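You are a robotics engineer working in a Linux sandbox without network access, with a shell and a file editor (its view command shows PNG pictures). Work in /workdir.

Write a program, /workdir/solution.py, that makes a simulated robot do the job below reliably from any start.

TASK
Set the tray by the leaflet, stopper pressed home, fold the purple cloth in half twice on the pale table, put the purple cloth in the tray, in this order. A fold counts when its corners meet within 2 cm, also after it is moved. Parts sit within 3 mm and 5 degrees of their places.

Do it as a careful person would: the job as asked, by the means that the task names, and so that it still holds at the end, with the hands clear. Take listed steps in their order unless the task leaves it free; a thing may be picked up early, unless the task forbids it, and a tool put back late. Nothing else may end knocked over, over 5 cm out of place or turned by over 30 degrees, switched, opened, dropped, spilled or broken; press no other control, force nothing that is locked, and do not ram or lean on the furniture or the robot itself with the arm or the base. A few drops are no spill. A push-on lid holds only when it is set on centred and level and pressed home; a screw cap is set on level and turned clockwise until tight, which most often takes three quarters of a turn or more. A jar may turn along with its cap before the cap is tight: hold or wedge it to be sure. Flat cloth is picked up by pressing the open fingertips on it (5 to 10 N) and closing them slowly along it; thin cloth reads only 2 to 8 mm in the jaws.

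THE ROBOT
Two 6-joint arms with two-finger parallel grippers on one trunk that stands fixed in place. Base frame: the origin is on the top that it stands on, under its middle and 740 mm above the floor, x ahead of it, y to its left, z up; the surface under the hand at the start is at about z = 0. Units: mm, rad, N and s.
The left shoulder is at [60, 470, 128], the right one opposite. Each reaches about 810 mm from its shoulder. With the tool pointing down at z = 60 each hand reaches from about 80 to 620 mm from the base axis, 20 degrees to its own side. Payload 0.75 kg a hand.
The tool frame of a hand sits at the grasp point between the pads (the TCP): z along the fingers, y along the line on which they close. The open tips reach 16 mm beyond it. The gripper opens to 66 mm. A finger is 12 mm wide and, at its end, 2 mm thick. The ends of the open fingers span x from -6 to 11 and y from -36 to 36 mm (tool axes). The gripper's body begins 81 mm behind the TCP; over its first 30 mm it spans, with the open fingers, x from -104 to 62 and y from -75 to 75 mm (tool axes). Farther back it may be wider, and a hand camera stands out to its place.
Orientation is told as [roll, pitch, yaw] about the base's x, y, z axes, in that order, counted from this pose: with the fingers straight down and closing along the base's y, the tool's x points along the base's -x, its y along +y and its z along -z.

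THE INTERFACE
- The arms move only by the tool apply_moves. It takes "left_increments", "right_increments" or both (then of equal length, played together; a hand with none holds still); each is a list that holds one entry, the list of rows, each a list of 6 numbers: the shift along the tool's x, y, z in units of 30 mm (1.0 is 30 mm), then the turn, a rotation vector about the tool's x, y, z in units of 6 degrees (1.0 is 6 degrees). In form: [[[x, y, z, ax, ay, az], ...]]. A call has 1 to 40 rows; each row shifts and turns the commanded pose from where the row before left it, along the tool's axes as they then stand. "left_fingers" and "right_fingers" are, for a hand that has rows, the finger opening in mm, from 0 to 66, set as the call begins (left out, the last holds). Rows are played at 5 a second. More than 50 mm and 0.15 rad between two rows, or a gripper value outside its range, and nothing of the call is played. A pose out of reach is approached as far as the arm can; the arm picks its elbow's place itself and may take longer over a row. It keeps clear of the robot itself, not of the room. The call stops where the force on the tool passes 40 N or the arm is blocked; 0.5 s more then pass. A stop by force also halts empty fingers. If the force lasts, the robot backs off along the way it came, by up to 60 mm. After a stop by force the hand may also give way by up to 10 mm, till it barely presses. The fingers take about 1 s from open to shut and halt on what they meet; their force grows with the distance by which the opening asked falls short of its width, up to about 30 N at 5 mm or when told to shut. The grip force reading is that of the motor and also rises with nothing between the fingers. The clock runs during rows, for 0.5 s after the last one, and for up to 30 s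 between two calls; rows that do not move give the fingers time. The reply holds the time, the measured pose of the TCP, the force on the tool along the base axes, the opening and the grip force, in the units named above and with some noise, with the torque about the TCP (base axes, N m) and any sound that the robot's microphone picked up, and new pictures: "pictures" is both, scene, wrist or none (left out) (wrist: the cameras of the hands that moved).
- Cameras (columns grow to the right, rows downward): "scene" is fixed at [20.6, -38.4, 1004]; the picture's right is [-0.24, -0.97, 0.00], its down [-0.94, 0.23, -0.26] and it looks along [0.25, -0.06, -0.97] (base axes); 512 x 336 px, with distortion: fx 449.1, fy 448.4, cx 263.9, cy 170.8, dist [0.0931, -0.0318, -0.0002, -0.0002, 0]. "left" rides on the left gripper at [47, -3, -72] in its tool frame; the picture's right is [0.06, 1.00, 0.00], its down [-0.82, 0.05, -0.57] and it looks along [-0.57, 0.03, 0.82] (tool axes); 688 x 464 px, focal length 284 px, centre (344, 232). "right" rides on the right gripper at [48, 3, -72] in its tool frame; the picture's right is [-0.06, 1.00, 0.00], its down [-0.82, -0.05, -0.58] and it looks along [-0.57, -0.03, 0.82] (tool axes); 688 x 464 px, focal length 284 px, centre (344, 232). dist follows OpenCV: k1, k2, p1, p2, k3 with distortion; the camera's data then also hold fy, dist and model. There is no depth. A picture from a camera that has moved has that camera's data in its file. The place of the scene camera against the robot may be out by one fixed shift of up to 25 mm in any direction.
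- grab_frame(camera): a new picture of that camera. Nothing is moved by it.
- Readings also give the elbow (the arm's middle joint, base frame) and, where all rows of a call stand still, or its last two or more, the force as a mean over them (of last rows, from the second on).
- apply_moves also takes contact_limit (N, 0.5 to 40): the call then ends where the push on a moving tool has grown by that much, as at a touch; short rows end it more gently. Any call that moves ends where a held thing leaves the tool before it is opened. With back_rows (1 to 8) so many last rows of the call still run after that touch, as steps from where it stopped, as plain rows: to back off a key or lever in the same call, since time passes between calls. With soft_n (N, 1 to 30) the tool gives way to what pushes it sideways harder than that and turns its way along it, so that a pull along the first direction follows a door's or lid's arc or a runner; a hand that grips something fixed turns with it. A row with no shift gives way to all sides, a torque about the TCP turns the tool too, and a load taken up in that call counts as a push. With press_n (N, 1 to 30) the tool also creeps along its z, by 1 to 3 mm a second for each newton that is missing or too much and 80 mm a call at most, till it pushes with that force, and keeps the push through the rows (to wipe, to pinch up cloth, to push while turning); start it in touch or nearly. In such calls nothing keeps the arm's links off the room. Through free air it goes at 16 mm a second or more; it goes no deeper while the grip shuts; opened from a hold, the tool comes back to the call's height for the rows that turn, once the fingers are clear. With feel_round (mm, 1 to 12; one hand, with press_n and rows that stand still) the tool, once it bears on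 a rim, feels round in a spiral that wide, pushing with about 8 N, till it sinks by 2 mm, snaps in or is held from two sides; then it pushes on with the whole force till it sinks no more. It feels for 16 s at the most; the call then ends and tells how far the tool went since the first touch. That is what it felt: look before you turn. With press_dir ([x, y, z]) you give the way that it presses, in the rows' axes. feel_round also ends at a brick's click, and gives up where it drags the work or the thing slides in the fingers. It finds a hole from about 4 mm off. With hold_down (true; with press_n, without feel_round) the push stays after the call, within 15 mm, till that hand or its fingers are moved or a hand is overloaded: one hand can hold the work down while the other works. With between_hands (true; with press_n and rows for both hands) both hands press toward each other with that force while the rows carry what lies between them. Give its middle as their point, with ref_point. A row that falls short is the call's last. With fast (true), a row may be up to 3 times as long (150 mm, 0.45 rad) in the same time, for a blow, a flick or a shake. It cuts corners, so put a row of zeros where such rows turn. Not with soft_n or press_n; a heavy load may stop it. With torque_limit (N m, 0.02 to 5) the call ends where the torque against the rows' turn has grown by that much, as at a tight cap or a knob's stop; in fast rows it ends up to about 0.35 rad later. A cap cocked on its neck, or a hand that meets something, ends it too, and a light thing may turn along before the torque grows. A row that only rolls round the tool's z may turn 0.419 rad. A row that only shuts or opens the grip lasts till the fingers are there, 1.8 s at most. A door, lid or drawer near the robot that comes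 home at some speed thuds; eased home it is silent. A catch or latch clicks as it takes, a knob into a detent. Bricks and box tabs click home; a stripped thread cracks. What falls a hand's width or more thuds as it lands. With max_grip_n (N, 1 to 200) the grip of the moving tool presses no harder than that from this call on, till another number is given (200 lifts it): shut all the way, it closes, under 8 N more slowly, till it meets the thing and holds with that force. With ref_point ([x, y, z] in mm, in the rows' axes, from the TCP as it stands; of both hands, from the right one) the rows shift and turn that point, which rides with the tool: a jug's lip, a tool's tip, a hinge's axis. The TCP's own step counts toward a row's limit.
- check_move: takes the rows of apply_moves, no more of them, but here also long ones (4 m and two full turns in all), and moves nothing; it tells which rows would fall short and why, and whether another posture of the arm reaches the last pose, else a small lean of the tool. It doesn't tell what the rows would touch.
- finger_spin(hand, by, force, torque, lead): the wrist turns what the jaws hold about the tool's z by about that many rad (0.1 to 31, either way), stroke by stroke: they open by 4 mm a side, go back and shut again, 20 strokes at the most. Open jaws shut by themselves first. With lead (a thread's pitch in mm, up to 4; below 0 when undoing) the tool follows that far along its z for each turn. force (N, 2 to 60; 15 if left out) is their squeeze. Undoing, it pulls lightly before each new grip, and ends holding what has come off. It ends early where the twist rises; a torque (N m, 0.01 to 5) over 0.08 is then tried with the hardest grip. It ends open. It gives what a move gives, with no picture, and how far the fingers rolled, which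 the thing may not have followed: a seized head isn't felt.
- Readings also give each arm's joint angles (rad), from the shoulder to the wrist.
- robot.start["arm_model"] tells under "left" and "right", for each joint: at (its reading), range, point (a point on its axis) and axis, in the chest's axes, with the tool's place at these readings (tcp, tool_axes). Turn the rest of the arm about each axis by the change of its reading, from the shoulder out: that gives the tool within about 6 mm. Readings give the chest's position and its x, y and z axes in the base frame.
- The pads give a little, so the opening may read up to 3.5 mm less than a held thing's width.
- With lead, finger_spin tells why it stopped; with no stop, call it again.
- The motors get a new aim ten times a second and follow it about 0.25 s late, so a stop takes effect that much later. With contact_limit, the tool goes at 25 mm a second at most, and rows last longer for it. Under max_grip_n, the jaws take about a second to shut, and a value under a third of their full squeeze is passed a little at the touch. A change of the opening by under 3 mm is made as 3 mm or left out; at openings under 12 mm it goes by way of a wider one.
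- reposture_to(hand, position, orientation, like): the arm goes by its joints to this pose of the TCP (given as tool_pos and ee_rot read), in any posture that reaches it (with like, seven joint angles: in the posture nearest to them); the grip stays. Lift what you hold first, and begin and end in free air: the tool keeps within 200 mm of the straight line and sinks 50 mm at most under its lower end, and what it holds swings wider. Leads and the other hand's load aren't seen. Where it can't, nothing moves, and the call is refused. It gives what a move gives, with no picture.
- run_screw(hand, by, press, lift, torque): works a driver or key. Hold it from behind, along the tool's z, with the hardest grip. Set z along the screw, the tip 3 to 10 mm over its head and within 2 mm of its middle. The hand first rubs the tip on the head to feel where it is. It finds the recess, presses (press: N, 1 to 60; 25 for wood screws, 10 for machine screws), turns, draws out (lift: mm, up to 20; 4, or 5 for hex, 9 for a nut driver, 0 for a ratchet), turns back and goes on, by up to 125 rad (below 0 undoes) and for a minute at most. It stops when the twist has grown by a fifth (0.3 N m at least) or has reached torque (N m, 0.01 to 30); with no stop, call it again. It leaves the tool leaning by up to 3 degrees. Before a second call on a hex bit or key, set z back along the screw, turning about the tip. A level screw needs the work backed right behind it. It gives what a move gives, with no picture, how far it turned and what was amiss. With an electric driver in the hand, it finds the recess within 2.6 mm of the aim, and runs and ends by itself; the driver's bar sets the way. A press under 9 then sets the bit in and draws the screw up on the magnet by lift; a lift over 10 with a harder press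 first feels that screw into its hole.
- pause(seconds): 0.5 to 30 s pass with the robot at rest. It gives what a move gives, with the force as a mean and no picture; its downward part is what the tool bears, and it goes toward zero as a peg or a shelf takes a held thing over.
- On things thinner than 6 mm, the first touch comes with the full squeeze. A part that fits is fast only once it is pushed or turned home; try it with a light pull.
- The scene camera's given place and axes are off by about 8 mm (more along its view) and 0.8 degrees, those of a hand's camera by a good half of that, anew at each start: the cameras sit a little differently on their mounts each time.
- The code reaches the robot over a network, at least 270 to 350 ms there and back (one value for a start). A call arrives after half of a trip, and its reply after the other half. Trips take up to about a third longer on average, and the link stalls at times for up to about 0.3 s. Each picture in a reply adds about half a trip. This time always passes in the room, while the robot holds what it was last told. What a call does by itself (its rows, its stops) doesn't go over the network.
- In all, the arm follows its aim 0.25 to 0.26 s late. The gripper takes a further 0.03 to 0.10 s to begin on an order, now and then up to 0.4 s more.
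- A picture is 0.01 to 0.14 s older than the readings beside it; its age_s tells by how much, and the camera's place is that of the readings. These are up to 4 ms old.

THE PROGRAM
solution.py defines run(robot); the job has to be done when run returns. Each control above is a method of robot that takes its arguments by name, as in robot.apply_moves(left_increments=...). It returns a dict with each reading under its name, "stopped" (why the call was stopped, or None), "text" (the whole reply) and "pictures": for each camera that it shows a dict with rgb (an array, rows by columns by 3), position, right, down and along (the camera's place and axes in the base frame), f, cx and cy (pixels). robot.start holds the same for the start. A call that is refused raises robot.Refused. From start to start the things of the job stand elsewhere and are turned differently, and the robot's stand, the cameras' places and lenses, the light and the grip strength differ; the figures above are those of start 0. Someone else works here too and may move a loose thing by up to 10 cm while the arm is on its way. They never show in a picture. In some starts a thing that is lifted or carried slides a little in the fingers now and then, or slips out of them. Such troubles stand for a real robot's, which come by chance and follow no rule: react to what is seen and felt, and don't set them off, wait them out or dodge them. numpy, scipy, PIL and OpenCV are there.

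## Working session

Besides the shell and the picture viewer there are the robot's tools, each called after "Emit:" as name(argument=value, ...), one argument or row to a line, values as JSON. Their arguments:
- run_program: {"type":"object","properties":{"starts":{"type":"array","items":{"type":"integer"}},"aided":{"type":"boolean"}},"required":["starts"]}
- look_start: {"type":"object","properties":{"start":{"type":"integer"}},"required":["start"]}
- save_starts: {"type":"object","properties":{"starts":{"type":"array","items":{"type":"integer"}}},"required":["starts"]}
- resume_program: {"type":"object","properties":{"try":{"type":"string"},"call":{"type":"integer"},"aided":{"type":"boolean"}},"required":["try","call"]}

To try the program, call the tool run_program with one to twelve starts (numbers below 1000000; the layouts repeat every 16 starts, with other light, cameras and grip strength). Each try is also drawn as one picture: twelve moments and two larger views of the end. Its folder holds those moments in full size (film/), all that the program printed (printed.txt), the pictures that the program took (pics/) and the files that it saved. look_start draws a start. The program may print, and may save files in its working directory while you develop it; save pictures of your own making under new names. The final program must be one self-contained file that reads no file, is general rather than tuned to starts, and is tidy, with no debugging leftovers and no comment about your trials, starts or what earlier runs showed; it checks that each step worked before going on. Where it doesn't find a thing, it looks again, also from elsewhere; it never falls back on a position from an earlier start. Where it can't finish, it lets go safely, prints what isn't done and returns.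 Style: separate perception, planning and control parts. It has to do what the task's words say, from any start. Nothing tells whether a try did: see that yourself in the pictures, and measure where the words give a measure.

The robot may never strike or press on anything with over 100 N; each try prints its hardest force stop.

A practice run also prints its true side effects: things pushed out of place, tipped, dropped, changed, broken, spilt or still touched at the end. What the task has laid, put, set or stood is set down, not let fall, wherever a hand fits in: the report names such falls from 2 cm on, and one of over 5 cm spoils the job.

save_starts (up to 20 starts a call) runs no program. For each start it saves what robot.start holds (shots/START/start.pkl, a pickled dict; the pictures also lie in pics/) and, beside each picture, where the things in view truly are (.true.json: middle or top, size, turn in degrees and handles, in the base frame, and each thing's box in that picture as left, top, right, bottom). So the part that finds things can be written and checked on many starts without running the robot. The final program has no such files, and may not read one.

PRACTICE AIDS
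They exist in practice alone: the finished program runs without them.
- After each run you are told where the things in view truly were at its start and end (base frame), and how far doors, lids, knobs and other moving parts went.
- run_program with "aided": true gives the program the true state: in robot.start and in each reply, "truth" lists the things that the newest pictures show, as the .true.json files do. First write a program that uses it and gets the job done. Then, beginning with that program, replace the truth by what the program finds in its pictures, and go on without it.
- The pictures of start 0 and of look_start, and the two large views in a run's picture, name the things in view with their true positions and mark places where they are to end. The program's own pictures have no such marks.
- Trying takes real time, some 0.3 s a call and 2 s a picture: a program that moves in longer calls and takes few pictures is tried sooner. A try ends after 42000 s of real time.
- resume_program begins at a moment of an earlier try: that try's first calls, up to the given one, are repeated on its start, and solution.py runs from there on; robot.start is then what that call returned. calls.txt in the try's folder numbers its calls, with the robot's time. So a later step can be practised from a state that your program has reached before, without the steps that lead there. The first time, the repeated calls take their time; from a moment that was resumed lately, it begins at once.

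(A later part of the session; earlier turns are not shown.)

Emit:
run_program(
  starts=[113,114,115,116,117,119,121,124],
  aided=true,
)

```text
start 113: the program ran to its end; ended at 3420 s after 698 calls; force stops 0; side effects: none; picture: runs/087_start113/film.png
truly, at the start (base frame, mm): compress tray middle [357.0, -372.0, 11.0], turned -82.0 degrees; teal flask middle [449.0, 25.0, 36.0], turned 4.0 degrees; dipping bowl middle [330.0, 74.0, 21.0], turned -16.0 degrees; cork stopper middle [321.0, 239.0, 21.0], turned -88.0 degrees; purple cloth middle [376.0, -6.0, 21.0], its own corners [[395.0, 30.0, 1.0], [414.0, -93.0, 1.0], [374.0, 37.0, 5.0], [337.0, 88.0, 49.0]], 23% lying open; pale table top [335.0, -60.0, 0.0], turned -90.0 degrees; tray top [351.0, -327.0, 8.0], turned -82.0 degrees; small board middle [311.0, 238.0, 10.0], turned -88.0 degrees; leaflet middle [615.0, -41.0, 133.0], turned -91.0 degrees; yellow t-shirt middle [323.0, 445.0, 35.0], its own corners (two of the hem, then the upper outer ends) [[262.0, 443.0, 2.0], [320.0, 448.0, 1.0], [357.0, 352.0, 1.0], [280.0, 516.0, 1.0]], the middle of its top edge [407.0, 431.0, 2.0], 19% lying open
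truly, at the end (base frame, mm): compress tray middle [357.0, -372.0, 11.0], turned -82.0 degrees; teal flask middle [422.0, -466.0, 44.0], turned -100.0 degrees; dipping bowl middle [330.0, 74.0, 21.0], turned -16.0 degrees; cork stopper middle [101.0, -39.0, 11.0], turned 59.0 degrees; purple cloth middle [380.0, -68.0, 29.0], its own corners [[458.0, -92.0, 12.0], [379.0, -105.0, 2.0], [341.0, -44.0, 3.0], [326.0, 5.0, 1.0]], 18% lying open; pale table top [335.0, -60.0, 0.0], turned -90.0 degrees; tray top [351.0, -327.0, 8.0], turned -82.0 degrees; yellow t-shirt middle [323.0, 445.0, 35.0], its own corners (two of the hem, then the upper outer ends) [[262.0, 443.0, 2.0], [320.0, 448.0, 1.0], [357.0, 352.0, 1.0], [280.0, 516.0, 1.0]], the middle of its top edge [407.0, 431.0, 2.0], 19% lying open; small board middle [311.0, 239.0, 10.0], turned -88.0 degrees
Not done: setting the tray and folding the cloth and putting it in the tray (the stopper is not in its place).

start 114: the program ran to its end; ended at 4444 s after 1560 calls; force stops 0; side effects: none; picture: runs/087_start114/film.png
truly, at the start (base frame, mm): compress tray middle [313.0, -361.0, 11.0], turned -87.0 degrees; teal flask middle [424.0, -4.0, 36.0], turned 23.0 degrees; dipping bowl middle [205.0, 243.0, 29.0], turned -119.0 degrees; cork stopper middle [318.0, 243.0, 21.0], turned -94.0 degrees; purple cloth middle [326.0, -6.0, 20.0], its own corners [[344.0, 39.0, 3.0], [346.0, -89.0, 1.0], [331.0, 1.0, 36.0], [295.0, 84.0, 1.0]], 26% lying open; pale table top [335.0, -60.0, 0.0], turned -90.0 degrees; tray top [311.0, -317.0, 8.0], turned -87.0 degrees; small board middle [308.0, 243.0, 10.0], turned -94.0 degrees; leaflet middle [615.0, -70.0, 133.0], turned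 -92.0 degrees; yellow t-shirt middle [323.0, 445.0, 35.0], its own corners (two of the hem, then the upper outer ends) [[262.0, 443.0, 2.0], [320.0, 448.0, 1.0], [357.0, 352.0, 1.0], [280.0, 516.0, 1.0]], the middle of its top edge [407.0, 431.0, 2.0], 19% lying open
truly, at the end (base frame, mm): compress tray middle [314.0, -361.0, 11.0], turned -87.0 degrees; teal flask middle [372.0, -460.0, 44.0], turned -35.0 degrees; dipping bowl middle [274.0, -465.0, 29.0], turned 110.0 degrees; cork stopper middle [372.0, -460.0, 81.0], turned 167.0 degrees; purple cloth middle [307.0, -308.0, 12.0], its own corners [[247.0, -238.0, 26.0], [244.0, -240.0, 13.0], [236.0, -238.0, 15.0], [236.0, -250.0, 9.0]], 26% lying open; pale table top [335.0, -60.0, 0.0], turned -90.0 degrees; tray top [312.0, -316.0, 8.0], turned -87.0 degrees; yellow t-shirt middle [323.0, 445.0, 35.0], its own corners (two of the hem, then the upper outer ends) [[262.0, 443.0, 2.0], [320.0, 448.0, 1.0], [357.0, 352.0, 1.0], [280.0, 516.0, 1.0]], the middle of its top edge [407.0, 431.0, 2.0], 19% lying open; small board middle [306.0, 244.0, 10.0], turned -94.0 degrees
Not done: folding the cloth and putting it in the tray (the cloth is not folded twice and in the tray).

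start 115: the program ran to its end; ended at 3905 s after 793 calls; force stops 0; side effects: none; picture: runs/087_start115/film.png
truly, at the start (base frame, mm): compress tray middle [347.0, -368.0, 11.0], turned -87.0 degrees; teal flask middle [365.0, 183.0, 44.0], turned 147.0 degrees; dipping bowl middle [443.0, 32.0, 21.0], turned 80.0 degrees; cork stopper middle [338.0, 238.0, 21.0], turned -93.0 degrees; purple cloth middle [350.0, 4.0, 19.0], its own corners [[378.0, 50.0, 1.0], [365.0, -74.0, 1.0], [311.0, 62.0, 22.0], [327.0, 128.0, 2.0]], 23% lying open; pale table top [335.0, -60.0, 0.0], turned -90.0 degrees; tray top [344.0, -323.0, 8.0], turned -87.0 degrees; small board middle [328.0, 239.0, 10.0], turned -93.0 degrees; leaflet middle [616.0, -51.0, 133.0], turned -92.0 degrees; yellow t-shirt middle [323.0, 445.0, 35.0], its own corners (two of the hem, then the upper outer ends) [[262.0, 443.0, 2.0], [320.0, 448.0, 1.0], [357.0, 352.0, 1.0], [280.0, 516.0, 1.0]], the middle of its top edge [407.0, 431.0, 2.0], 19% lying open
truly, at the end (base frame, mm): compress tray middle [347.0, -367.0, 11.0], turned -87.0 degrees; teal flask middle [405.0, -465.0, 44.0], turned 87.0 degrees; dipping bowl middle [443.0, 32.0, 21.0], turned 80.0 degrees; cork stopper middle [114.0, -33.0, 11.0], turned 93.0 degrees; purple cloth middle [272.0, 41.0, 19.0], its own corners [[328.0, 9.0, 1.0], [299.0, -32.0, 1.0], [248.0, -4.0, 1.0], [340.0, 38.0, 1.0]], 21% lying open; pale table top [335.0, -60.0, 0.0], turned -90.0 degrees; tray top [344.0, -322.0, 8.0], turned -87.0 degrees; yellow t-shirt middle [323.0, 445.0, 35.0], its own corners (two of the hem, then the upper outer ends) [[262.0, 443.0, 2.0], [320.0, 448.0, 1.0], [357.0, 352.0, 1.0],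 [280.0, 516.0, 1.0]], the middle of its top edge [407.0, 431.0, 2.0], 19% lying open; small board middle [327.0, 240.0, 10.0], turned -93.0 degrees
Not done: setting the tray and folding the cloth and putting it in the tray (the stopper is not in its place).

start 116: the program ran to its end; ended at 1985 s after 676 calls; force stops 0; side effects: none; picture: runs/087_start116/film.png
truly, at the start (base frame, mm): compress tray middle [292.0, -400.0, 11.0], turned -82.0 degrees; teal flask middle [297.0, 60.0, 36.0], turned -54.0 degrees; dipping bowl middle [127.0, 196.0, 26.0], turned 51.0 degrees; cork stopper middle [263.0, 190.0, 21.0], turned -94.0 degrees; purple cloth middle [261.0, -40.0, 18.0], its own corners [[288.0, 1.0, 1.0], [295.0, -132.0, 1.0], [258.0, 7.0, 9.0], [216.0, 64.0, 1.0]], 24% lying open; pale table top [285.0, -110.0, 0.0], turned -90.0 degrees; tray top [285.0, -355.0, 8.0], turned -82.0 degrees; small board middle [253.0, 191.0, 10.0], turned -94.0 degrees; leaflet middle [573.0, -126.0, 133.0], turned -93.0 degrees; yellow t-shirt middle [273.0, 395.0, 35.0], its own corners (two of the hem, then the upper outer ends) [[212.0, 393.0, 2.0], [270.0, 398.0, 1.0], [307.0, 302.0, 1.0], [230.0, 466.0, 1.0]], the middle of its top edge [357.0, 381.0, 2.0], 19% lying open
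truly, at the end (base frame, mm): compress tray middle [292.0, -400.0, 11.0], turned -82.0 degrees; teal flask middle [358.0, -494.0, 44.0], turned -144.0 degrees; dipping bowl middle [262.0, -508.0, 29.0], turned 4.0 degrees; cork stopper middle [358.0, -494.0, 81.0], turned 165.0 degrees; purple cloth middle [287.0, -346.0, 11.0], its own corners [[346.0, -269.0, 9.0], [351.0, -276.0, 10.0], [345.0, -270.0, 22.0], [345.0, -270.0, 11.0]], 26% lying open; pale table top [285.0, -110.0, 0.0], turned -90.0 degrees; tray top [285.0, -356.0, 8.0], turned -82.0 degrees; yellow t-shirt middle [273.0, 395.0, 35.0], its own corners (two of the hem, then the upper outer ends) [[212.0, 393.0, 2.0], [270.0, 398.0, 1.0], [307.0, 302.0, 1.0], [230.0, 466.0, 1.0]], the middle of its top edge [357.0, 381.0, 2.0], 19% lying open; small board middle [252.0, 192.0, 10.0], turned -94.0 degrees; leaflet middle [573.0, -126.0, 133.0], turned -93.0 degrees

start 117: the program ran to its end; ended at 976 s after 368 calls; force stops 0; side effects: none; picture: runs/087_start117/film.png
truly, at the start (base frame, mm): compress tray middle [355.0, -409.0, 11.0], turned -110.0 degrees; teal flask middle [234.0, 309.0, 18.0], turned -9.0 degrees; dipping bowl middle [447.0, -65.0, 21.0], turned -150.0 degrees; cork stopper middle [306.0, 185.0, 21.0], turned -99.0 degrees; purple cloth middle [298.0, -55.0, 18.0], its own corners [[336.0, -20.0, 2.0], [343.0, -150.0, 1.0], [275.0, 8.0, 34.0], [270.0, 65.0, 4.0]], 24% lying open; pale table top [335.0, -110.0, 0.0], turned -90.0 degrees; tray top [370.0, -367.0, 8.0], turned -110.0 degrees; small board middle [296.0, 187.0, 10.0], turned -99.0 degrees; leaflet middle [620.0, -110.0, 133.0], turned -90.0 degrees; yellow t-shirt middle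 [323.0, 395.0, 34.0], its own corners (two of the hem, then the upper outer ends) [[263.0, 393.0, 2.0], [320.0, 398.0, 1.0], [357.0, 302.0, 1.0], [280.0, 466.0, 1.0]], the middle of its top edge [407.0, 381.0, 2.0], 19% lying open
truly, at the end (base frame, mm): compress tray middle [355.0, -409.0, 11.0], turned -110.0 degrees; teal flask middle [369.0, -523.0, 44.0], turned 142.0 degrees; dipping bowl middle [278.0, -490.0, 29.0], turned -165.0 degrees; cork stopper middle [369.0, -523.0, 81.0], turned 133.0 degrees; purple cloth middle [370.0, -358.0, 11.0], its own corners [[455.0, -312.0, 9.0], [449.0, -303.0, 9.0], [454.0, -306.0, 9.0], [452.0, -310.0, 19.0]], 26% lying open; pale table top [335.0, -110.0, 0.0], turned -90.0 degrees; tray top [370.0, -367.0, 8.0], turned -110.0 degrees; yellow t-shirt middle [323.0, 395.0, 34.0], its own corners (two of the hem, then the upper outer ends) [[263.0, 393.0, 2.0], [320.0, 398.0, 1.0], [357.0, 302.0, 1.0], [280.0, 466.0, 1.0]], the middle of its top edge [407.0, 381.0, 2.0], 19% lying open; small board middle [294.0, 188.0, 10.0], turned -99.0 degrees

start 119: the program ran to its end; ended at 1064 s after 392 calls; force stops 0; side effects: none; picture: runs/087_start119/film.png
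truly, at the start (base frame, mm): compress tray middle [285.0, -337.0, 11.0], turned -76.0 degrees; teal flask middle [334.0, 143.0, 36.0], turned 156.0 degrees; dipping bowl middle [170.0, 300.0, 29.0], turned 126.0 degrees; cork stopper middle [282.0, 287.0, 21.0], turned -84.0 degrees; purple cloth middle [329.0, 91.0, 20.0], its own corners [[357.0, 130.0, 1.0], [363.0, 2.0, 1.0], [303.0, 122.0, 20.0], [353.0, 172.0, 35.0]], 28% lying open; pale table top [285.0, -10.0, 0.0], turned -90.0 degrees; tray top [274.0, -293.0, 8.0], turned -76.0 degrees; small board middle [272.0, 286.0, 10.0], turned -84.0 degrees; leaflet middle [574.0, -13.0, 133.0], turned -91.0 degrees; yellow t-shirt middle [273.0, 495.0, 35.0], its own corners (two of the hem, then the upper outer ends) [[212.0, 493.0, 2.0], [270.0, 498.0, 1.0], [307.0, 402.0, 1.0], [230.0, 566.0, 1.0]], the middle of its top edge [357.0, 481.0, 2.0], 19% lying open
truly, at the end (base frame, mm): compress tray middle [285.0, -337.0, 11.0], turned -76.0 degrees; teal flask middle [359.0, -424.0, 44.0], turned 24.0 degrees; dipping bowl middle [266.0, -447.0, 29.0], turned 12.0 degrees; cork stopper middle [359.0, -424.0, 81.0], turned 180.0 degrees; purple cloth middle [274.0, -283.0, 11.0], its own corners [[196.0, -222.0, 10.0], [201.0, -227.0, 12.0], [191.0, -229.0, 9.0], [195.0, -224.0, 9.0]], 26% lying open; pale table top [285.0, -10.0, 0.0], turned -90.0 degrees; tray top [274.0, -293.0, 8.0], turned -76.0 degrees; yellow t-shirt middle [273.0, 495.0, 35.0], its own corners (two of the hem, then the upper outer ends) [[212.0, 493.0, 2.0], [270.0, 498.0, 1.0], [307.0, 402.0, 1.0], [230.0, 566.0, 1.0]], the middle of its top edge [357.0, 481.0, 2.0], 19% lying open; small board middle [272.0, 287.0, 10.0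], turned -84.0 degrees

start 121: the program ran to its end; ended at 1538 s after 575 calls; force stops 0; side effects: none; picture: runs/087_start121/film.png
truly, at the start (base frame, mm): compress tray middle [312.0, -330.0, 11.0], turned -82.0 degrees; teal flask middle [441.0, 89.0, 36.0], turned -48.0 degrees; dipping bowl middle [367.0, 196.0, 21.0], turned 93.0 degrees; cork stopper middle [361.0, 308.0, 21.0], turned -90.0 degrees; purple cloth middle [333.0, 76.0, 19.0], its own corners [[352.0, 116.0, 1.0], [363.0, -17.0, 1.0], [349.0, 108.0, 25.0], [283.0, 172.0, 2.0]], 22% lying open; pale table top [335.0, -10.0, 0.0], turned -90.0 degrees; tray top [306.0, -286.0, 8.0], turned -82.0 degrees; small board middle [351.0, 308.0, 10.0], turned -90.0 degrees; leaflet middle [617.0, -13.0, 133.0], turned -93.0 degrees; yellow t-shirt middle [324.0, 495.0, 35.0], its own corners (two of the hem, then the upper outer ends) [[263.0, 493.0, 2.0], [320.0, 498.0, 1.0], [357.0, 402.0, 1.0], [280.0, 566.0, 1.0]], the middle of its top edge [407.0, 481.0, 2.0], 19% lying open
truly, at the end (base frame, mm): compress tray middle [313.0, -330.0, 11.0], turned -82.0 degrees; teal flask middle [379.0, -423.0, 44.0], turned 103.0 degrees; dipping bowl middle [283.0, -437.0, 29.0], turned -44.0 degrees; cork stopper middle [379.0, -423.0, 81.0], turned 120.0 degrees; purple cloth middle [304.0, -266.0, 11.0], its own corners [[230.0, -200.0, 9.0], [230.0, -203.0, 9.0], [238.0, -202.0, 24.0], [234.0, -196.0, 11.0]], 27% lying open; pale table top [335.0, -10.0, 0.0], turned -90.0 degrees; tray top [306.0, -285.0, 8.0], turned -82.0 degrees; yellow t-shirt middle [324.0, 495.0, 35.0], its own corners (two of the hem, then the upper outer ends) [[263.0, 493.0, 2.0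], [320.0, 498.0, 1.0], [357.0, 402.0, 1.0], [280.0, 566.0, 1.0]], the middle of its top edge [407.0, 481.0, 2.0], 19% lying open; small board middle [349.0, 309.0, 10.0], turned -90.0 degrees

start 124: the program ran to its end; ended at 3814 s after 1309 calls; force stops 0; side effects: none; picture: runs/087_start124/film.png
truly, at the start (base frame, mm): compress tray middle [351.0, -408.0, 11.0], turned -72.0 degrees; teal flask middle [387.0, 21.0, 36.0], turned 102.0 degrees; dipping bowl middle [246.0, 214.0, 29.0], turned 7.0 degrees; cork stopper middle [317.0, 187.0, 21.0], turned -79.0 degrees; purple cloth middle [371.0, -74.0, 19.0], its own corners [[392.0, -30.0, 1.0], [415.0, -149.0, 1.0], [367.0, -34.0, 39.0], [349.0, 47.0, 1.0]], 24% lying open; pale table top [335.0, -110.0, 0.0], turned -90.0 degrees; tray top [337.0, -365.0, 8.0], turned -72.0 degrees; small board middle [307.0, 185.0, 10.0], turned -79.0 degrees; leaflet middle [624.0, -122.0, 133.0], turned -88.0 degrees; yellow t-shirt middle [323.0, 395.0, 35.0], its own corners (two of the hem, then the upper outer ends) [[262.0, 393.0, 2.0], [320.0, 398.0, 1.0], [357.0, 302.0, 1.0], [280.0, 466.0, 1.0]], the middle of its top edge [407.0, 381.0, 2.0], 19% lying open
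truly, at the end (base frame, mm): compress tray middle [351.0, -408.0, 11.0], turned -72.0 degrees; teal flask middle [433.0, -488.0, 44.0], turned 28.0 degrees; dipping bowl middle [340.0, -519.0, 29.0], turned -113.0 degrees; cork stopper middle [433.0, -488.0, 81.0], turned 172.0 degrees; purple cloth middle [275.0, -97.0, 4.0], its own corners [[121.0, -57.0, 1.0], [131.0, -44.0, 4.0], [415.0, -24.0, 13.0], [412.0, -18.0, 10.0]], 48% lying open; pale table top [335.0, -110.0, 0.0], turned -90.0 degrees; tray top [337.0, -365.0, 8.0], turned -72.0 degrees; yellow t-shirt middle [323.0, 395.0, 35.0], its own corners (two of the hem, then the upper outer ends) [[262.0, 393.0, 2.0], [320.0, 398.0, 1.0], [357.0, 302.0, 1.0], [280.0, 466.0, 1.0]], the middle of its top edge [407.0, 381.0, 2.0], 19% lying open; small board middle [307.0, 185.0, 10.0], turned -78.0 degrees; leaflet middle [624.0, -122.0, 133.0], turned -88.0 degrees
Not done: folding the cloth and putting it in the tray (the cloth is not folded twice and in the tray).
```

```bash
cd /workdir; python3 dev/s2.py 087
```

```text
== 087_start113 !the stopper cannot be taken! !the stopper cannot be taken! !the stopper cannot be taken! !the stopper cannot be taken! !the stopper cannot be taken! !the stopper cannot be taken! !the stopper cannot be taken! !the stopper cannot be taken! !the stopper cannot be taken! !the stopper cannot be taken! !the stopper cannot be taken! !the stopper cannot be taken! !the stopper cannot be taken! !the stopper cannot be taken! !the stopper cannot be taken! !the stopper cannot be taken! !the stopper cannot be taken! !the stopper cannot be taken! !the stopper cannot be taken! !the stopper cannot be taken! !the stopper cannot be taken!
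== 087_start114 tray 170 t=354
 180 t=389  L3:295 R1:330 P230mht R2:236 R2:288 P154sht R0:264 R0:260 L2:349 P238sth= LAY0@312 O(247x284 -1,16) stroke tip(-15,-4,8)/(-14,-3,8) O(249x284 1,18) LAY0@346 O(238x292 6,3) LAY0-@364 O(251x288 -1,18) stroke tip(-14,13,2)/(-16,15,1) O(251x288 -1,18) LAY0@396 O(254x292 4,3) LAY0@413 O(232x292 1,6) LAY1@433 S1@439(ex 9,-6 sup 0.83 c7 s3.6 T13/14/297) LAY2@459 S2@464(ex 6,0 sup 0.947 c7 s2.4 T7/10/16) scoop3.8 S2@489(ex 1,4 sup 0.947 c3 s4.8 T7/9/17) !the cloth does not lie well in the tray!
 499 t=1330  R0:280 L3:284 P144sthx L1:325 P291shh= LAY0@581 O(222x289 5,26) stroke tip(-4,-7,1)/(-3,-6,1) O(222x288 6,5) LAY0@613 O(238x294 4,12) tip(-12,3,8)/(-12,4,8) grab1.9>(-3,3,6) O(243x294 5,15) LAY0@645 O(240x293 3,3) LAY0-@662 O(247x294 4,13) tip(-14,6,8)/(-15,-0,1) grab1.6>(2,2,1) O(250x294 4,8) LAY0@696 O(247x294 3,3) LAY0@713 O(232x294 8,10) tip(-10,4,7)/(-10,5,8) O(232x294 8,11) LAY1@736 S1@742(ex 8,-1 sup 0.834 c24 s9.2 T7/22/291)
 742 t=2064  R1:302 L0:317 [stop stopped in row 4 (right h] P216sthx L3:358 P262shh= LAY0@826 O(232x289 10,2) tip(-11,3,8)/(-8,-0,3) grab1.6>(-9,1,1) O(232x290 11,2) LAY0@860 O(233x292 9,6) LAY0-@877 O(268x293 8,4) LAY0@895 O(259x295 9,10) tip(-11,3,15)/(-10,3,16) grab1.4>(3,-2,12) tip(-10,7,10)/(-8,10,10) grab1.9>(3,7,8) O(275x294 4,13) LAY0@942 O(231x294 12,1) tip(-13,-1,7)/(-10,-6,1) O(232x294 12,2) LAY0-@966 O(236x294 2,15) stroke tip(-9,-1,7)/(-10,1,4) O(235x292 2,8) LAY0-@999 O(243x293 10,5) tip(-11,2,9)/(-12,2,10) grab0>(-16,-0,10) O(243x292 12,5) LAY0@1031 O(258x294 2,11) tip(-10,4,7)/(-8,6,7) O(258x294 2,10) LAY0@1055 O(232x295 16,-1) stroke tip(-10,-2,5)/(-7,-4,3) O(231x294 9,-1) LAY1@1088 S1@1094(ex 10,-4 sup 0.738 c13 s4.9 T19/22/305) LAY2@1113 S2@1118(ex 24,51 sup 0.47 c48 s37.0 T31/44/122)
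 1118 t=3154  L3:270 R0:318 P257shh= LAY0@1164 O(217x291 13,0) tip(-13,5,5)/(-11,1,1) O(218x290 12,-1) LAY0@1188 O(231x290 2,21) stroke tip(-18,-8,8)/(-15,-7,7) O(232x290 1,18) LAY0-@1221 O(269x293 12,3) tip(-12,-2,8)/(-13,-2,9) grab0>(-16,-3,10) O(270x292 14,3) LAY0-@1252 O(244x294 5,5) LAY0@1270 O(245x291 12,1) tip(-12,9,6)/(-12,-3,1) O(245x291 12,1) LAY0@1294 O(231x291 3,11) tip(-10,-4,5)/(-8,-3,5) O(231x292 3,10) LAY0-@1317 O(242x292 12,3) tip(-11,-3,10)/(-15,0,13) grab1.1>(-7,-0,2) O(241x292 7,3) LAY0@1351 O(262x296 4,14) tip(-13,4,9)/(-12,5,10) grab1.9>(-2,4,8) O(271x294 6,14) LAY0@1386 O(233x294 11,0) tip(-12,-2,6)/(-9,-4,4) O(233x294 11,-1) LAY0-@1410 O(246x295 -0,10) tip(-12,6,10)/(-12,1,1) grab1.6>(-20,2,1) O(246x296 0,14) LAY0@1442 O(251x294 11,5) tip(-10,-0,12)/(-9,-3,14) grab1.6>(-4,-3,1) O(256x294 9,8) LAY0@1476 O(233x293 4,10) tip(-11,-0,9)/(-9,1,10) grab0>(-13,1,10) O(232x293 3,12) LAY1@1507 S1@1513(ex 8,-5 sup 0.861 c9 s4.5 T18/23/300) LAY2@1530 S2@1535(ex 6,-0 sup 0.934 c7 s2.5 T9/12/28) scoop2.7 S2@1559(ex 1,4 sup 0.922 c3 s4.9 T8/13/24) !the cloth does not lie well in the tray!
== 087_start115 !the stopper cannot be taken! !the stopper cannot be taken! !the stopper cannot be taken! !the stopper cannot be taken! !the stopper cannot be taken! !the stopper cannot be taken! !the stopper cannot be taken! !the stopper cannot be taken! !the stopper cannot be taken! !the stopper cannot be taken! !the stopper cannot be taken! !the stopper cannot be taken! !the stopper cannot be taken! !the stopper cannot be taken! !the stopper cannot be taken! !the stopper cannot be taken! !the stopper cannot be taken! !the stopper cannot be taken! !the stopper cannot be taken! !the stopper cannot be taken!
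== 087_start116 tray 145 t=328
 155 t=364  L2:305 [stop stopped in row 4 (right h] R1:328 P194mth= R0:378 P243sth= LAY0@242 O(205x285 71,-1)
 248 t=657  L2:344 P272mhh= LAY0@280 O(251x290 -0,3) LAY0@298 O(227x294 9,4) LAY0@315 O(237x292 1,9) LAY1@333 S1@339(ex 13,-4 sup 0.814 c15 s4.0 T22/25/297)
 339 t=934  R3:292 [stop stopped in row 4 (left ha] L1:305 P186mht L0:162 L0:203 R2:328 P198mtt R3:303 P270shh= LAY0@462
 468 t=1338  L0:273 R2:290 R2:285 P185shhx R1:355 P257shh= LAY0@543 O(217x288 3,9) tip(-8,-2,13)/(-5,0,13) grab1.4>(10,1,9) O(218x289 4,4) LAY0@577 O(234x291 22,6) stroke tip(-15,3,17)/(-11,-1,17) grab1.4>(-3,-1,14) O(235x292 10,8) LAY1@619 S1@625(ex 10,-2 sup 0.913 c8 s3.0 T9/9/296) LAY2@642 S2@647(ex 6,1 sup 0.95 c7 s2.5 T2/11/16) scoop3.4 S2@672(ex 3,2 sup 0.978 c4 s2.6 T2/9/15) !DONE TRUE pairs 2 9 max 15!
== 087_start117 tray 191 t=442
 201 t=479  L2:317 P204shhx R0:302 P274mhh= LAY0@271 O(253x290 4,2) LAY0@289 O(247x292 3,5) LAY1@307 S1@313(ex 8,0 sup 0.86 c7 s3.4 T7/10/302) LAY2@332 S2@337(ex 8,2 sup 0.922 c7 s2.8 T7/8/15) scoop2.3 S2@364(ex 2,4 sup 0.965 c4 s2.4 T6/6/13) !DONE TRUE pairs 6 6 max 13!
== 087_start119 tray 195 t=462
 205 t=498  L1:197 L1:200 R2:270 P95.7sthx R1:336 P252shh= LAY0@296 O(220x288 0,6) LAY0@314 O(237x294 3,4) LAY1@333 S1@339(ex 6,-3 sup 0.892 c7 s3.0 T4/6/298) LAY2@356 S2@361(ex 5,4 sup 0.962 c7 s2.3 T4/5/12) scoop2.6 S2@388(ex 4,2 sup 0.956 c4 s2.7 T2/6/11) !DONE TRUE pairs 2 6 max 11!
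== 087_start121 tray 225 t=463
 235 t=500  L3:294 R1:370 P245mht R0:190 R0:204 L3:265 L3:276 P208shhx L0:278 L0:333 P264shh= LAY0@383 O(288x289 7,10) tip(-12,-5,9)/(-14,-5,14) grab1.2>(-15,-5,11) O(290x289 4,10) LAY0@416 O(231x292 8,-2) LAY0-@435 O(236x290 2,9) LAY0@452 O(246x292 11,7) tip(-10,3,13)/(-12,11,14) grab1.2>(-7,10,8) O(246x292 5,6) LAY0@489 O(234x294 3,4) O(234x294 3,3) LAY1@515 S1@521(ex 5,-1 sup 0.882 c6 s2.8 T6/10/294) LAY2@541 S2@546(ex 6,2 sup 0.956 c5 s2.3 T4/6/15) scoop1.6 S2@571(ex 3,3 sup 0.925 c5 s3.0 T3/6/17) !DONE TRUE pairs 3 6 max 17!
== 087_start124 tray 190 t=380
 200 t=415  L3:340 P275shh= LAY0@235 O(235x286 2,2) LAY0@251 O(237x288 6,3) LAY1@268 S1@274(ex 8,-4 sup 0.825 c10 s6.1 T9/23/304) LAY2@292 S2@297(ex 8,-3 sup 0.868 c14 s5.9 T10/12/25) scoop1.9 S2@322(ex 0,13 sup 0.768 c12 s6.2 T5/7/24) !the cloth does not lie well in the tray!
 332 t=824  R3:175 R3:196 L2:325 P199sthx [stop stopped in row 4 (right h] R0:404 P244mht R0:319 P119mhhx R3:373 P265mhh= LAY0@473 O(262x286 8,12) tip(-11,6,2)/(-28,-6,1) O(262x286 8,12) LAY0@497 O(242x286 6,-2) LAY0-@515 O(248x290 4,12) tip(-12,3,9)/(-12,-7,10) O(247x290 4,12) LAY0@539 O(265x290 3,6) LAY0@557 O(223x290 6,6) LAY0@575 O(222x290 5,0) LAY0@593 O(222x290 6,5) LAY0@611 O(235x291 5,0) LAY1@629 S1@635(ex 11,-10 sup 0.718 c16 s7.6 T7/25/303)
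 635 t=1761  R2:266 R2:294 L1:306 P187mhhx L2:370 P198mthx [stop stopped in row 4 (left ha] L1:253 R0:329 P190sth= R1:316 P274mhh= LAY0@799 O(232x284 -1,1) LAY0@815 O(239x286 23,2) stroke tip(-16,8,14)/(-16,13,13) grab1.5>(-5,14,6) O(237x290 20,3) LAY0@859 O(218x288 -0,3) LAY0-@877 O(231x290 11,4) tip(-16,-4,14)/(-4,-3,1) grab1.5>(-10,-1,1) O(231x291 14,5) LAY0@912 O(240x286 -1,2) LAY0@930 O(232x286 15,1) stroke tip(-13,7,11)/(-13,14,11) grab1.1>(-10,13,4) O(233x286 14,1) LAY0@974 O(232x290 -2,2) LAY0-@991 O(241x288 4,2) LAY0@1010 O(244x286 1,4) LAY0@1028 O(232x290 4,1) LAY1@1046 S1@1052(ex 10,-8 sup 0.861 c6 s3.7 T8/9/299) LAY2@1070 S2@1075(ex 8,-2 sup 0.922 c5 s4.9 T8/10/20) scoop2.3 S2@1100(ex -0,6 sup 0.865 c7 s7.3 T7/8/18) !the cloth does not lie well in the tray!
 1110 t=3164  R2:305 L0:269 R2:275 R2:268 P142mht R0:330 P220mthx R3:365 P264mhh= LAY0@1232 O(256x280 12,-1) tip(-12,3,17)/(-12,8,15) grab1.5>(-1,11,11) O(261x280 6,2) LAY0@1265 O(233x288 2,3) LAY0@1283 O(242x288 4,9) LAY1@1301 S1@1307(ex 7,-14 sup 0.849 c11 s3.0 T7/17/296)
```

```bash
cd /workdir
for s in 113 115; do head -24 runs/087_start$s/log.txt | cut -c1-210; echo; done; cat src/70_tray_work.py | sed -n 1,345p | grep -v "#D$" | sed -n '60,330p'
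```

```text
9 t=28 cal True Leaflet(foot=np.float64(520.0), slant=np.float64(0.010000000000000231)) 295 [0.8 2.6]
9 t=28 found flask [450 27.7 36] tilt 1 sup 0.72 | err [1.2 2.7 0.5] 0
9 t=28 found stopper [322 239 22.4] tilt 0 sup 0.73 | err [1.1 0.5 1.4] 0
9 t=28 found bowl [332 76 22.7] tilt 2 sup 0.62 | err [2.1 1.7 1.7] 0
9 t=28 plan flask (right -2.02 21 False 1.05 [0.2 0.3 -0.9] [425 -463 44] 0)
17 t=65 pinch (right) 40 (([0.4 0.7 4.1] 7.6)) 4.5 (4) (2.9)
18 t=71 holding ((right 2.9 27.6))
19 t=76 holding ((right 2.9 27.1))
31 t=112 found flask [454 30 36] tilt 0 sup 0.77 | err [1.8 2.4 0.4] 0
31 t=112 found stopper [322 240 21.8] tilt 1 sup 0.72 | err [1.3 0.6 0.8] 0
31 t=112 found bowl [332 76 21.3] tilt 1 sup 0.71 | err [2.3 1.5 0.3] 0
31 t=112 plan flask (right -1.02 36 False 1.05 [0.2 0.3 -0.9] [425 -462 44] 0)
35 t=137 seen right flask [454 32 36] tilt 0 sup 0.77 | err [1.9 3.9 0.0] 0 last 0.765
43 t=149 gripped [-0.0 -0.9 -3.1] 34.4 27.3
44 t=151 held [-0.1 0.2 2.1] [-2.1 0.0 0.9] 0.718
47 t=162 seat small ring [425 -464 14.5] tilt 0 sup 0.69 [0.8 -1.9 1.5]
48 t=164 held [-0.7 0.0 1.0] [-1.8 -0.0 0.9] 0.738
51 t=168 rim 6 [-0.6 0.0 7.4] 2.7
52 t=170 rim 3 [-0.2 -0.1 3.8] 2.3
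54 t=173 lowered [0.1 -0.4 -0.9] [-2.9 0.8 10.4] 34.4
55 t=173 pressedlook [-3.5 0.3 0.1] 0.707
61 t=184 check flask [425 -464 44] tilt 0 sup 0.74 | err [3.5 1.9 0.4] 0 [0.0 -0.3 -1.1]
61 t=184 plan stopper (left -0.406 25 False -0.785 [0.0 0.0 -1.0] [150 40 11.0] 0)
65 t=197 seen left stopper [322 239 22.3] tilt 0 sup 0.72 | err [1.3 0.5 1.3] 0 last 0.712

9 t=29 cal True Leaflet(foot=np.float64(524.0), slant=np.float64(0.03000000000000025)) 323 [0.8 2.5]
9 t=29 found flask [367 180 44] tilt 0 sup 0.79 | err [2.4 -3.4 -0.5] 0
9 t=29 found stopper [341 236 21.6] tilt 2 sup 0.72 | err [2.7 -2.5 0.6] 0
9 t=29 found bowl [445 28.9 21.4] tilt 1 sup 0.69 | err [1.6 -3.1 0.4] 0
9 t=29 plan flask (left -0.0129 36 False -0.785 [0.0 0.0 -1.0] [150 40 36] 0)
13 t=58 seen left flask [367 179 43] tilt 0 sup 0.74 | err [1.8 -3.6 -1.3] 0 last 0.712
19 t=68 gripped [0.1 -0.1 -1.7] 34.6 33.4
20 t=69 held [-0.5 0.1 -1.6] [0.2 -0.0 0.0] 0.669
22 t=74 held [0.0 0.1 0.3] [-0.6 -0.0 -0.0] 0.647
25 t=79 lowered [1.2 0.3 -2.7] [-0.9 6.6 6.4] 34.6
26 t=79 pressedlook [0.2 0.0 -0.3] 0.649
32 t=91 check flask [151 39 36] tilt 0 sup 0.74 | err [1.0 -3.6 0.0] 0 [-253 511 -8.0]
32 t=91 plan flask (right -0.138 36 False 1.31 [0.0 0.0 -1.0] [404 -471 44] 0)
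36 t=107 seen right flask [151 40 36] tilt 0 sup 0.75 | err [0.7 -2.8 0.0] 0 last 0.757
43 t=118 gripped [0.0 -0.2 -2.1] 34.6 33.4
44 t=120 held [0.5 -0.0 -0.2] [0.4 0.0 0.0] 0.661
47 t=130 seat small ring [404 -471 10.0] tilt 0 sup 0.74 [0.4 0.7 -3.0]
48 t=133 held [0.3 0.1 4.4] [1.2 -0.0 0.0] 0.72
49 t=134 held [0.1 -0.1 0.0] [-0.0 -0.0 -0.0] 0.713
55 t=143 rim 6 [0.1 -0.1 6.1] 4.2
56 t=144 rim 3 [-0.1 0.2 3.9] 2.9
57 t=145 lowered [0.2 0.6 -0.1] [2.8 -1.6 16.5] 34.6
58 t=145 pressedlook [0.2 -0.1 -0.1] 0.713
64 t=157 check flask [405 -470 41] tilt 0 sup 0.77 | err [0.0 -5.3 -3.3] 0 [0.9 0.4 -0.3]

        if part.support < SURE or SEATS[part.shape] not in self.room.parts:
            return False
        off = part.centre - self.home(part.shape).centre
        aside, above, tilt = (5.0, 9.0, 0.25) if part.shape is STOPPER else (8.0, 6.0, 0.08)
        return np.hypot(*off[:2]) < aside and off[2] < above and part.tilt < tilt

    def note_close(self, part):
        """Records a part as a close look shows it."""
        self.room.parts[part.shape] = part
        self.placed.discard(part.shape)
        if self.is_seated(part):
            self.placed.add(part.shape)

    # ---- taking and putting --------------------------------------------------

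    def holds(self, hand, grasp):
        return abs(self.arms[hand].opening + 1.5 - grasp.width) < 4.5

    def keep_holding(self, hand, grasp):
        if not self.holds(hand, grasp):
            raise Setback("a part has slipped out of the fingers")

    def take(self, hand, part, grasp):
        """Grips and lifts a part. Returns it in tool axes, or None after noting where it is now."""
        arm, shape = self.arms[hand], part.shape
        self.crew.park(OTHER[hand])
        views = self.crew.inspect(hand, grasp.pose, opening=FULL_OPEN)
        seen = refit(views, part)
        if seen.support < 0.62:
            other = fit_any_way(views, shape, part.centre[:2], self.room.level(part.centre[:2]))
            seen = other if other.support > seen.support + 0.04 else seen
        if min(seen.support, refit(views[-1:], seen, 2).support) < SURE:
            self.misses.append(part.centre)
            self.look_again()
            return None
        self.note_close(seen)
        if angle_between(seen.axis, part.axis) > 0.2 or shape in self.placed:
            return None
        pose = holding_pose(part.moved(grasp.pose.inverse()), seen, grasp.pose.R)
        near = backed_off(pose, min(shape.height / 2 + 18, 45))
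        self.rig.move({hand: near}, fingers={hand: grasp.opening}, rest=2)
        self.rig.settle({hand: near}, 1.0, 3)
        self.rig.move({hand: pose}, step=8)
        if dist(arm.pose.p, pose.p) < 6:
            self.rig.settle({hand: pose}, 1.2, 2)
        if dist(arm.pose.p, pose.p) < 4:
            held = seen.moved(arm.pose.inverse())
            self.rig.fingers({hand: min(grasp.width + 4, grasp.opening)}, rows=1)
            self.rig.fingers({hand: 0})
            if self.holds(hand, grasp):
                self.rig.move({hand: arm.pose.shifted(25 * UP)}, step=10, pictures="wrist")
            if self.holds(hand, grasp):
                lifted = self.see_held(hand, Part(shape, held.centre * (1, 0, 1), unit(held.axis * (1, 0, 1))))
                if dist(lifted.centre, held.centre) < LOOSE:
                    return lifted
                self.crew.press_down(hand, holding_pose(lifted, seen, arm.pose.R), 1.8)
        self.let_go(hand, grasp)
        self.check(hand, shape)
        return None

    def see_held(self, hand, held):
        """How a part sits in the fingers by now, from the picture of the last move."""
        seen = held_part(self.rig.picture(hand), held)
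        return seen if seen.support > 0.3 else held

    def let_go(self, hand, grasp):
        arm = self.arms[hand]
        self.rig.fingers({hand: min(arm.opening + 8, grasp.opening)}, rows=2)
        self.rig.fingers({hand: grasp.opening}, rows=1)
        self.rig.move({hand: backed_off(arm.pose, 55)}, step=15)

    def past_rim(self, hand, pose, heights):
        """Lowers a held part to some heights over its seat; where it meets the rim, tries a little aside.

        Returns the pose in the seat that it was on the way to when it got through, or None.
        """
        arm = self.arms[hand]
        for shift in [(0, 0), *2.0 * along(pose.yaw + np.radians([0, 180, 60, 240, 120, 300]))]:
            aim = pose.shifted(at(shift, 0))
            self.rig.move({hand: aim.shifted(14 * UP)}, step=4)
            self.rig.settle({hand: aim.shifted(14 * UP)}, 0.6)
            for height in heights:
                if self.rig.move({hand: aim.shifted(height * UP)}, step=4, touching=True):
                    return None
                if arm.pose.p[2] - aim.p[2] > height + 1.7:
                    break
            else:
                return aim
        return None

    def lower(self, hand, held, grasp, target, exactly):
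        """Sets a held part down from just above a target until it bears.

        Returns the part in tool axes and how far short of the target it has stopped.
        """
        arm = self.arms[hand]
        for _ in range(3):
            self.keep_holding(hand, grasp)
            self.rig.move({hand: holding_pose(held, target, arm.pose.R).shifted(15 * UP)},
                          step=15, pictures="wrist")
            self.keep_holding(hand, grasp)
            before, held = held, self.see_held(hand, held)
            if dist(before.foot, held.foot) < 3:
                break
        pose = holding_pose(held, target, arm.pose.R)
        if exactly:
            pose = self.past_rim(hand, pose, (6,) if held.shape is STOPPER else (6, 3))
            if pose is None:
                return held, np.inf
        else:
            self.rig.move({hand: pose.shifted(6 * UP)}, step=4)
        height = self.crew.press_down(hand, pose, 1.8)
        pressed = held_part(self.rig.look(hand), held)
        if held.shape is not STOPPER and pressed.support > SURE and dist(pressed.foot, held.foot) > 6:
            return pressed, dist(pressed.moved(arm.pose).foot, target.foot)
        return held, height

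    def put_home(self, hand, held, grasp):
        """Tries to set a held part into its seat. Returns the part in tool axes, and the outcome."""
        arm, shape, kind, first = self.arms[hand], held.shape, SEATS[held.shape], held
        for _ in range(3):
            pose = placement(self.room, arm, held, self.home(shape), grasp.opening)[0]
            if pose is None or angle_between(pose.R[:, 2], -UP) > 0.7 or dist(held.centre, first.centre) > LOOSE:
                break
            seat = refit_upright(self.crew.inspect(hand, pose, held=held), self.room.parts[kind], 14)
            self.keep_holding(hand, grasp)
            if seat.support < 0.56:
                self.placed.discard(kind)
                break
            self.room.parts[kind] = seat
            try:
                held, height = self.lower(hand, held, grasp, self.home(shape), True)
            except Setback:
                self.keep_holding(hand, grasp)
                height = np.inf
            if height < (7 if shape is STOPPER else 4) or self.snapped():
                return held, True
            self.rig.move({hand: arm.pose.shifted(15 * UP)}, step=8)
        return held, False

    def put_down(self, hand, held, grasp, targets):
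        """Sets a held part on the table at the first target that the arm can reach."""
        arm = self.arms[hand]
        for target in targets:
            pose = placement(self.room, arm, held, target, grasp.opening)[0]
            if pose:
                self.crew.travel(hand, pose.shifted(25 * UP), held)
                return self.lower(hand, held, grasp, target, False)[0]
        raise Setback(f"there is no room to put the {held.shape.name} down")

    def check(self, hand, shape):
        """Looks at a part from where the hand has drawn back to, and from one side."""
        arm = self.arms[hand]
        self.rig.fingers({hand: FULL_OPEN}, rows=2, pictures="wrist")
        views = [self.rig.picture(hand)]
        stands = [Pose(arm.pose.apply((-20, aside, -15)), arm.pose.R) for aside in (50, -50)]
        views += [self.crew.look(hand, stand) for stand in stands if arm.margin(stand) > 0.05][:2]
        seen = refit(views, self.room.parts[shape])
        self.note_close(seen)
        if seen.support < SURE:
            self.look_again()

    def snapped(self):
        """Whether the stopper has been heard to snap in since it was last taken."""
        self.stopper_tight |= any("snap" in sound for sound in self.rig.sounds)
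        return self.stopper_tight

    # ---- the steps -----------------------------------------------------------

    def move_part(self, part, move):
        hand, grasp, shape = move.hand, move.grasp, part.shape
        homeward = dist(move.target.centre, self.home(shape).centre) < 1
        held = self.take(hand, part, grasp)
        if not held:
            return
        if shape is STOPPER:
            self.rig.sounds, self.stopper_tight = [], False
        held, seated = self.put_home(hand, held, grasp) if homeward else (held, False)
        if not seated:
            spots = relay_spots(self.room, self.arms, shape)
            held = self.put_down(hand, held, grasp, [move.target] * (not homeward)
                                 + [Part.resting(shape, spot, 0) for spot in spots])
        self.room.parts[shape] = held.moved(self.arms[hand].pose)
        self.let_go(hand, grasp)
        if homeward and not seated:
            self.look_again()
        else:
            self.check(hand, shape)

    def press_stopper(self):
        """Presses the stopper with the shut finger tips, and feels whether it is home."""
        arm, top = self.arms["right"], self.room.parts[STOPPER].top
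        pose = tips_at(top, hand_axes(arm.bearing(top)))
        self.crew.travel("right", pose.shifted(25 * UP), opening=8)
        self.rig.settle({"right": pose.shifted(8 * UP)})
        self.crew.press_down("right", pose, 1.5)
        self.rig.press("right", 26)
        proud = arm.tips[2] - self.home(STOPPER).top[2]
        self.stopper_tight = self.snapped() or proud < 3.2
        self.rig.move({"right": pose.shifted(55 * UP)}, step=10)
        self.check("right", STOPPER)

    def next_part(self):
        """The first part in the leaflet's order that is not yet in its place, or None."""
        return next((shape for shape in SEATS if shape not in self.placed
                     or shape is STOPPER and not self.snapped()), None)

    def under_cloth(self, part, move):
        """Whether the cloth hides a part, lies on it or is in the way of the fingers."""
        if not part:
            return True
        rim = part.centre[:2] + (part.shape.radius + 10) * along(np.linspace(0, 2 * np.pi, 16))
        around = np.mean(self.room.cloth.distance(at_level(rim, 3)) < 2)
        return around > 0.4 or around > 0 and (not move or move.grasp.in_cloth or move.merit < -2
                                               or part.support < 0.55 or self.missed(part.centre))

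    def advance(self, shape, move_cloth):
        """Does the next thing that a part needs."""
        if shape in self.placed:
            return self.press_stopper()
        part = self.room.parts.get(shape)
        move = part and plan_move(self.room, self.arms, part, self.home(shape))
        if self.under_cloth(part, move) and self.cloth_moves < 4:
            self.cloth_moves, self.misses = self.cloth_moves + 1, []
            move_cloth(part)
            self.look_again()
        elif move:
            try:
                self.move_part(part, move)
            finally:
                self.handled[shape] = self.arms[move.hand].tips[:2]
        else:
            self.misses += [part.centre] if part and part.support < 0.5 else []
            raise Setback(f"the {shape.name} cannot be " + ("taken" if part else "found"))

    def set_tray(self, move_cloth):
        """Works through the leaflet. `move_cloth` takes the cloth off a part."""
        if any(shape not in self.room.parts or self.room.parts[shape].support < 0.3 for shape in SEATS):
            self.look_again()
        upset = False
        for _ in range(30):
            shape = self.next_part()
            if shape is None:
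                return
            try:
                if upset:
                    self.crew.put_everything_down()
                    self.look_again()
                upset = False
                self.advance(shape, move_cloth)
            except Setback:
                upset = True
        raise Unfinished(f"the {shape.name} is not in its place")

    def confirm(self):
        """Whether a close look shows all three parts in their seats. Others are struck off."""
        middle = (self.room.parts[SMALL_RING].centre + self.room.parts[LARGE_RING].centre)[:2] / 2
        yaw, arm = self.room.tray.yaw, self.arms["right"]
        stands = [leaning(self.room, arm, at(middle - 75 * along(yaw + swerve), 150), hand_axes(yaw + swerve))
                  for swerve in (0.6, 0.0, -0.6)]
        views = [self.crew.look("right", stand, opening=FULL_OPEN) for stand in stands]
        for shape in SEATS:
            seen = refit_upright(views, self.home(shape), 8)
            if seen.support < SURE:
                self.placed.discard(shape)
        return self.next_part() is None
```

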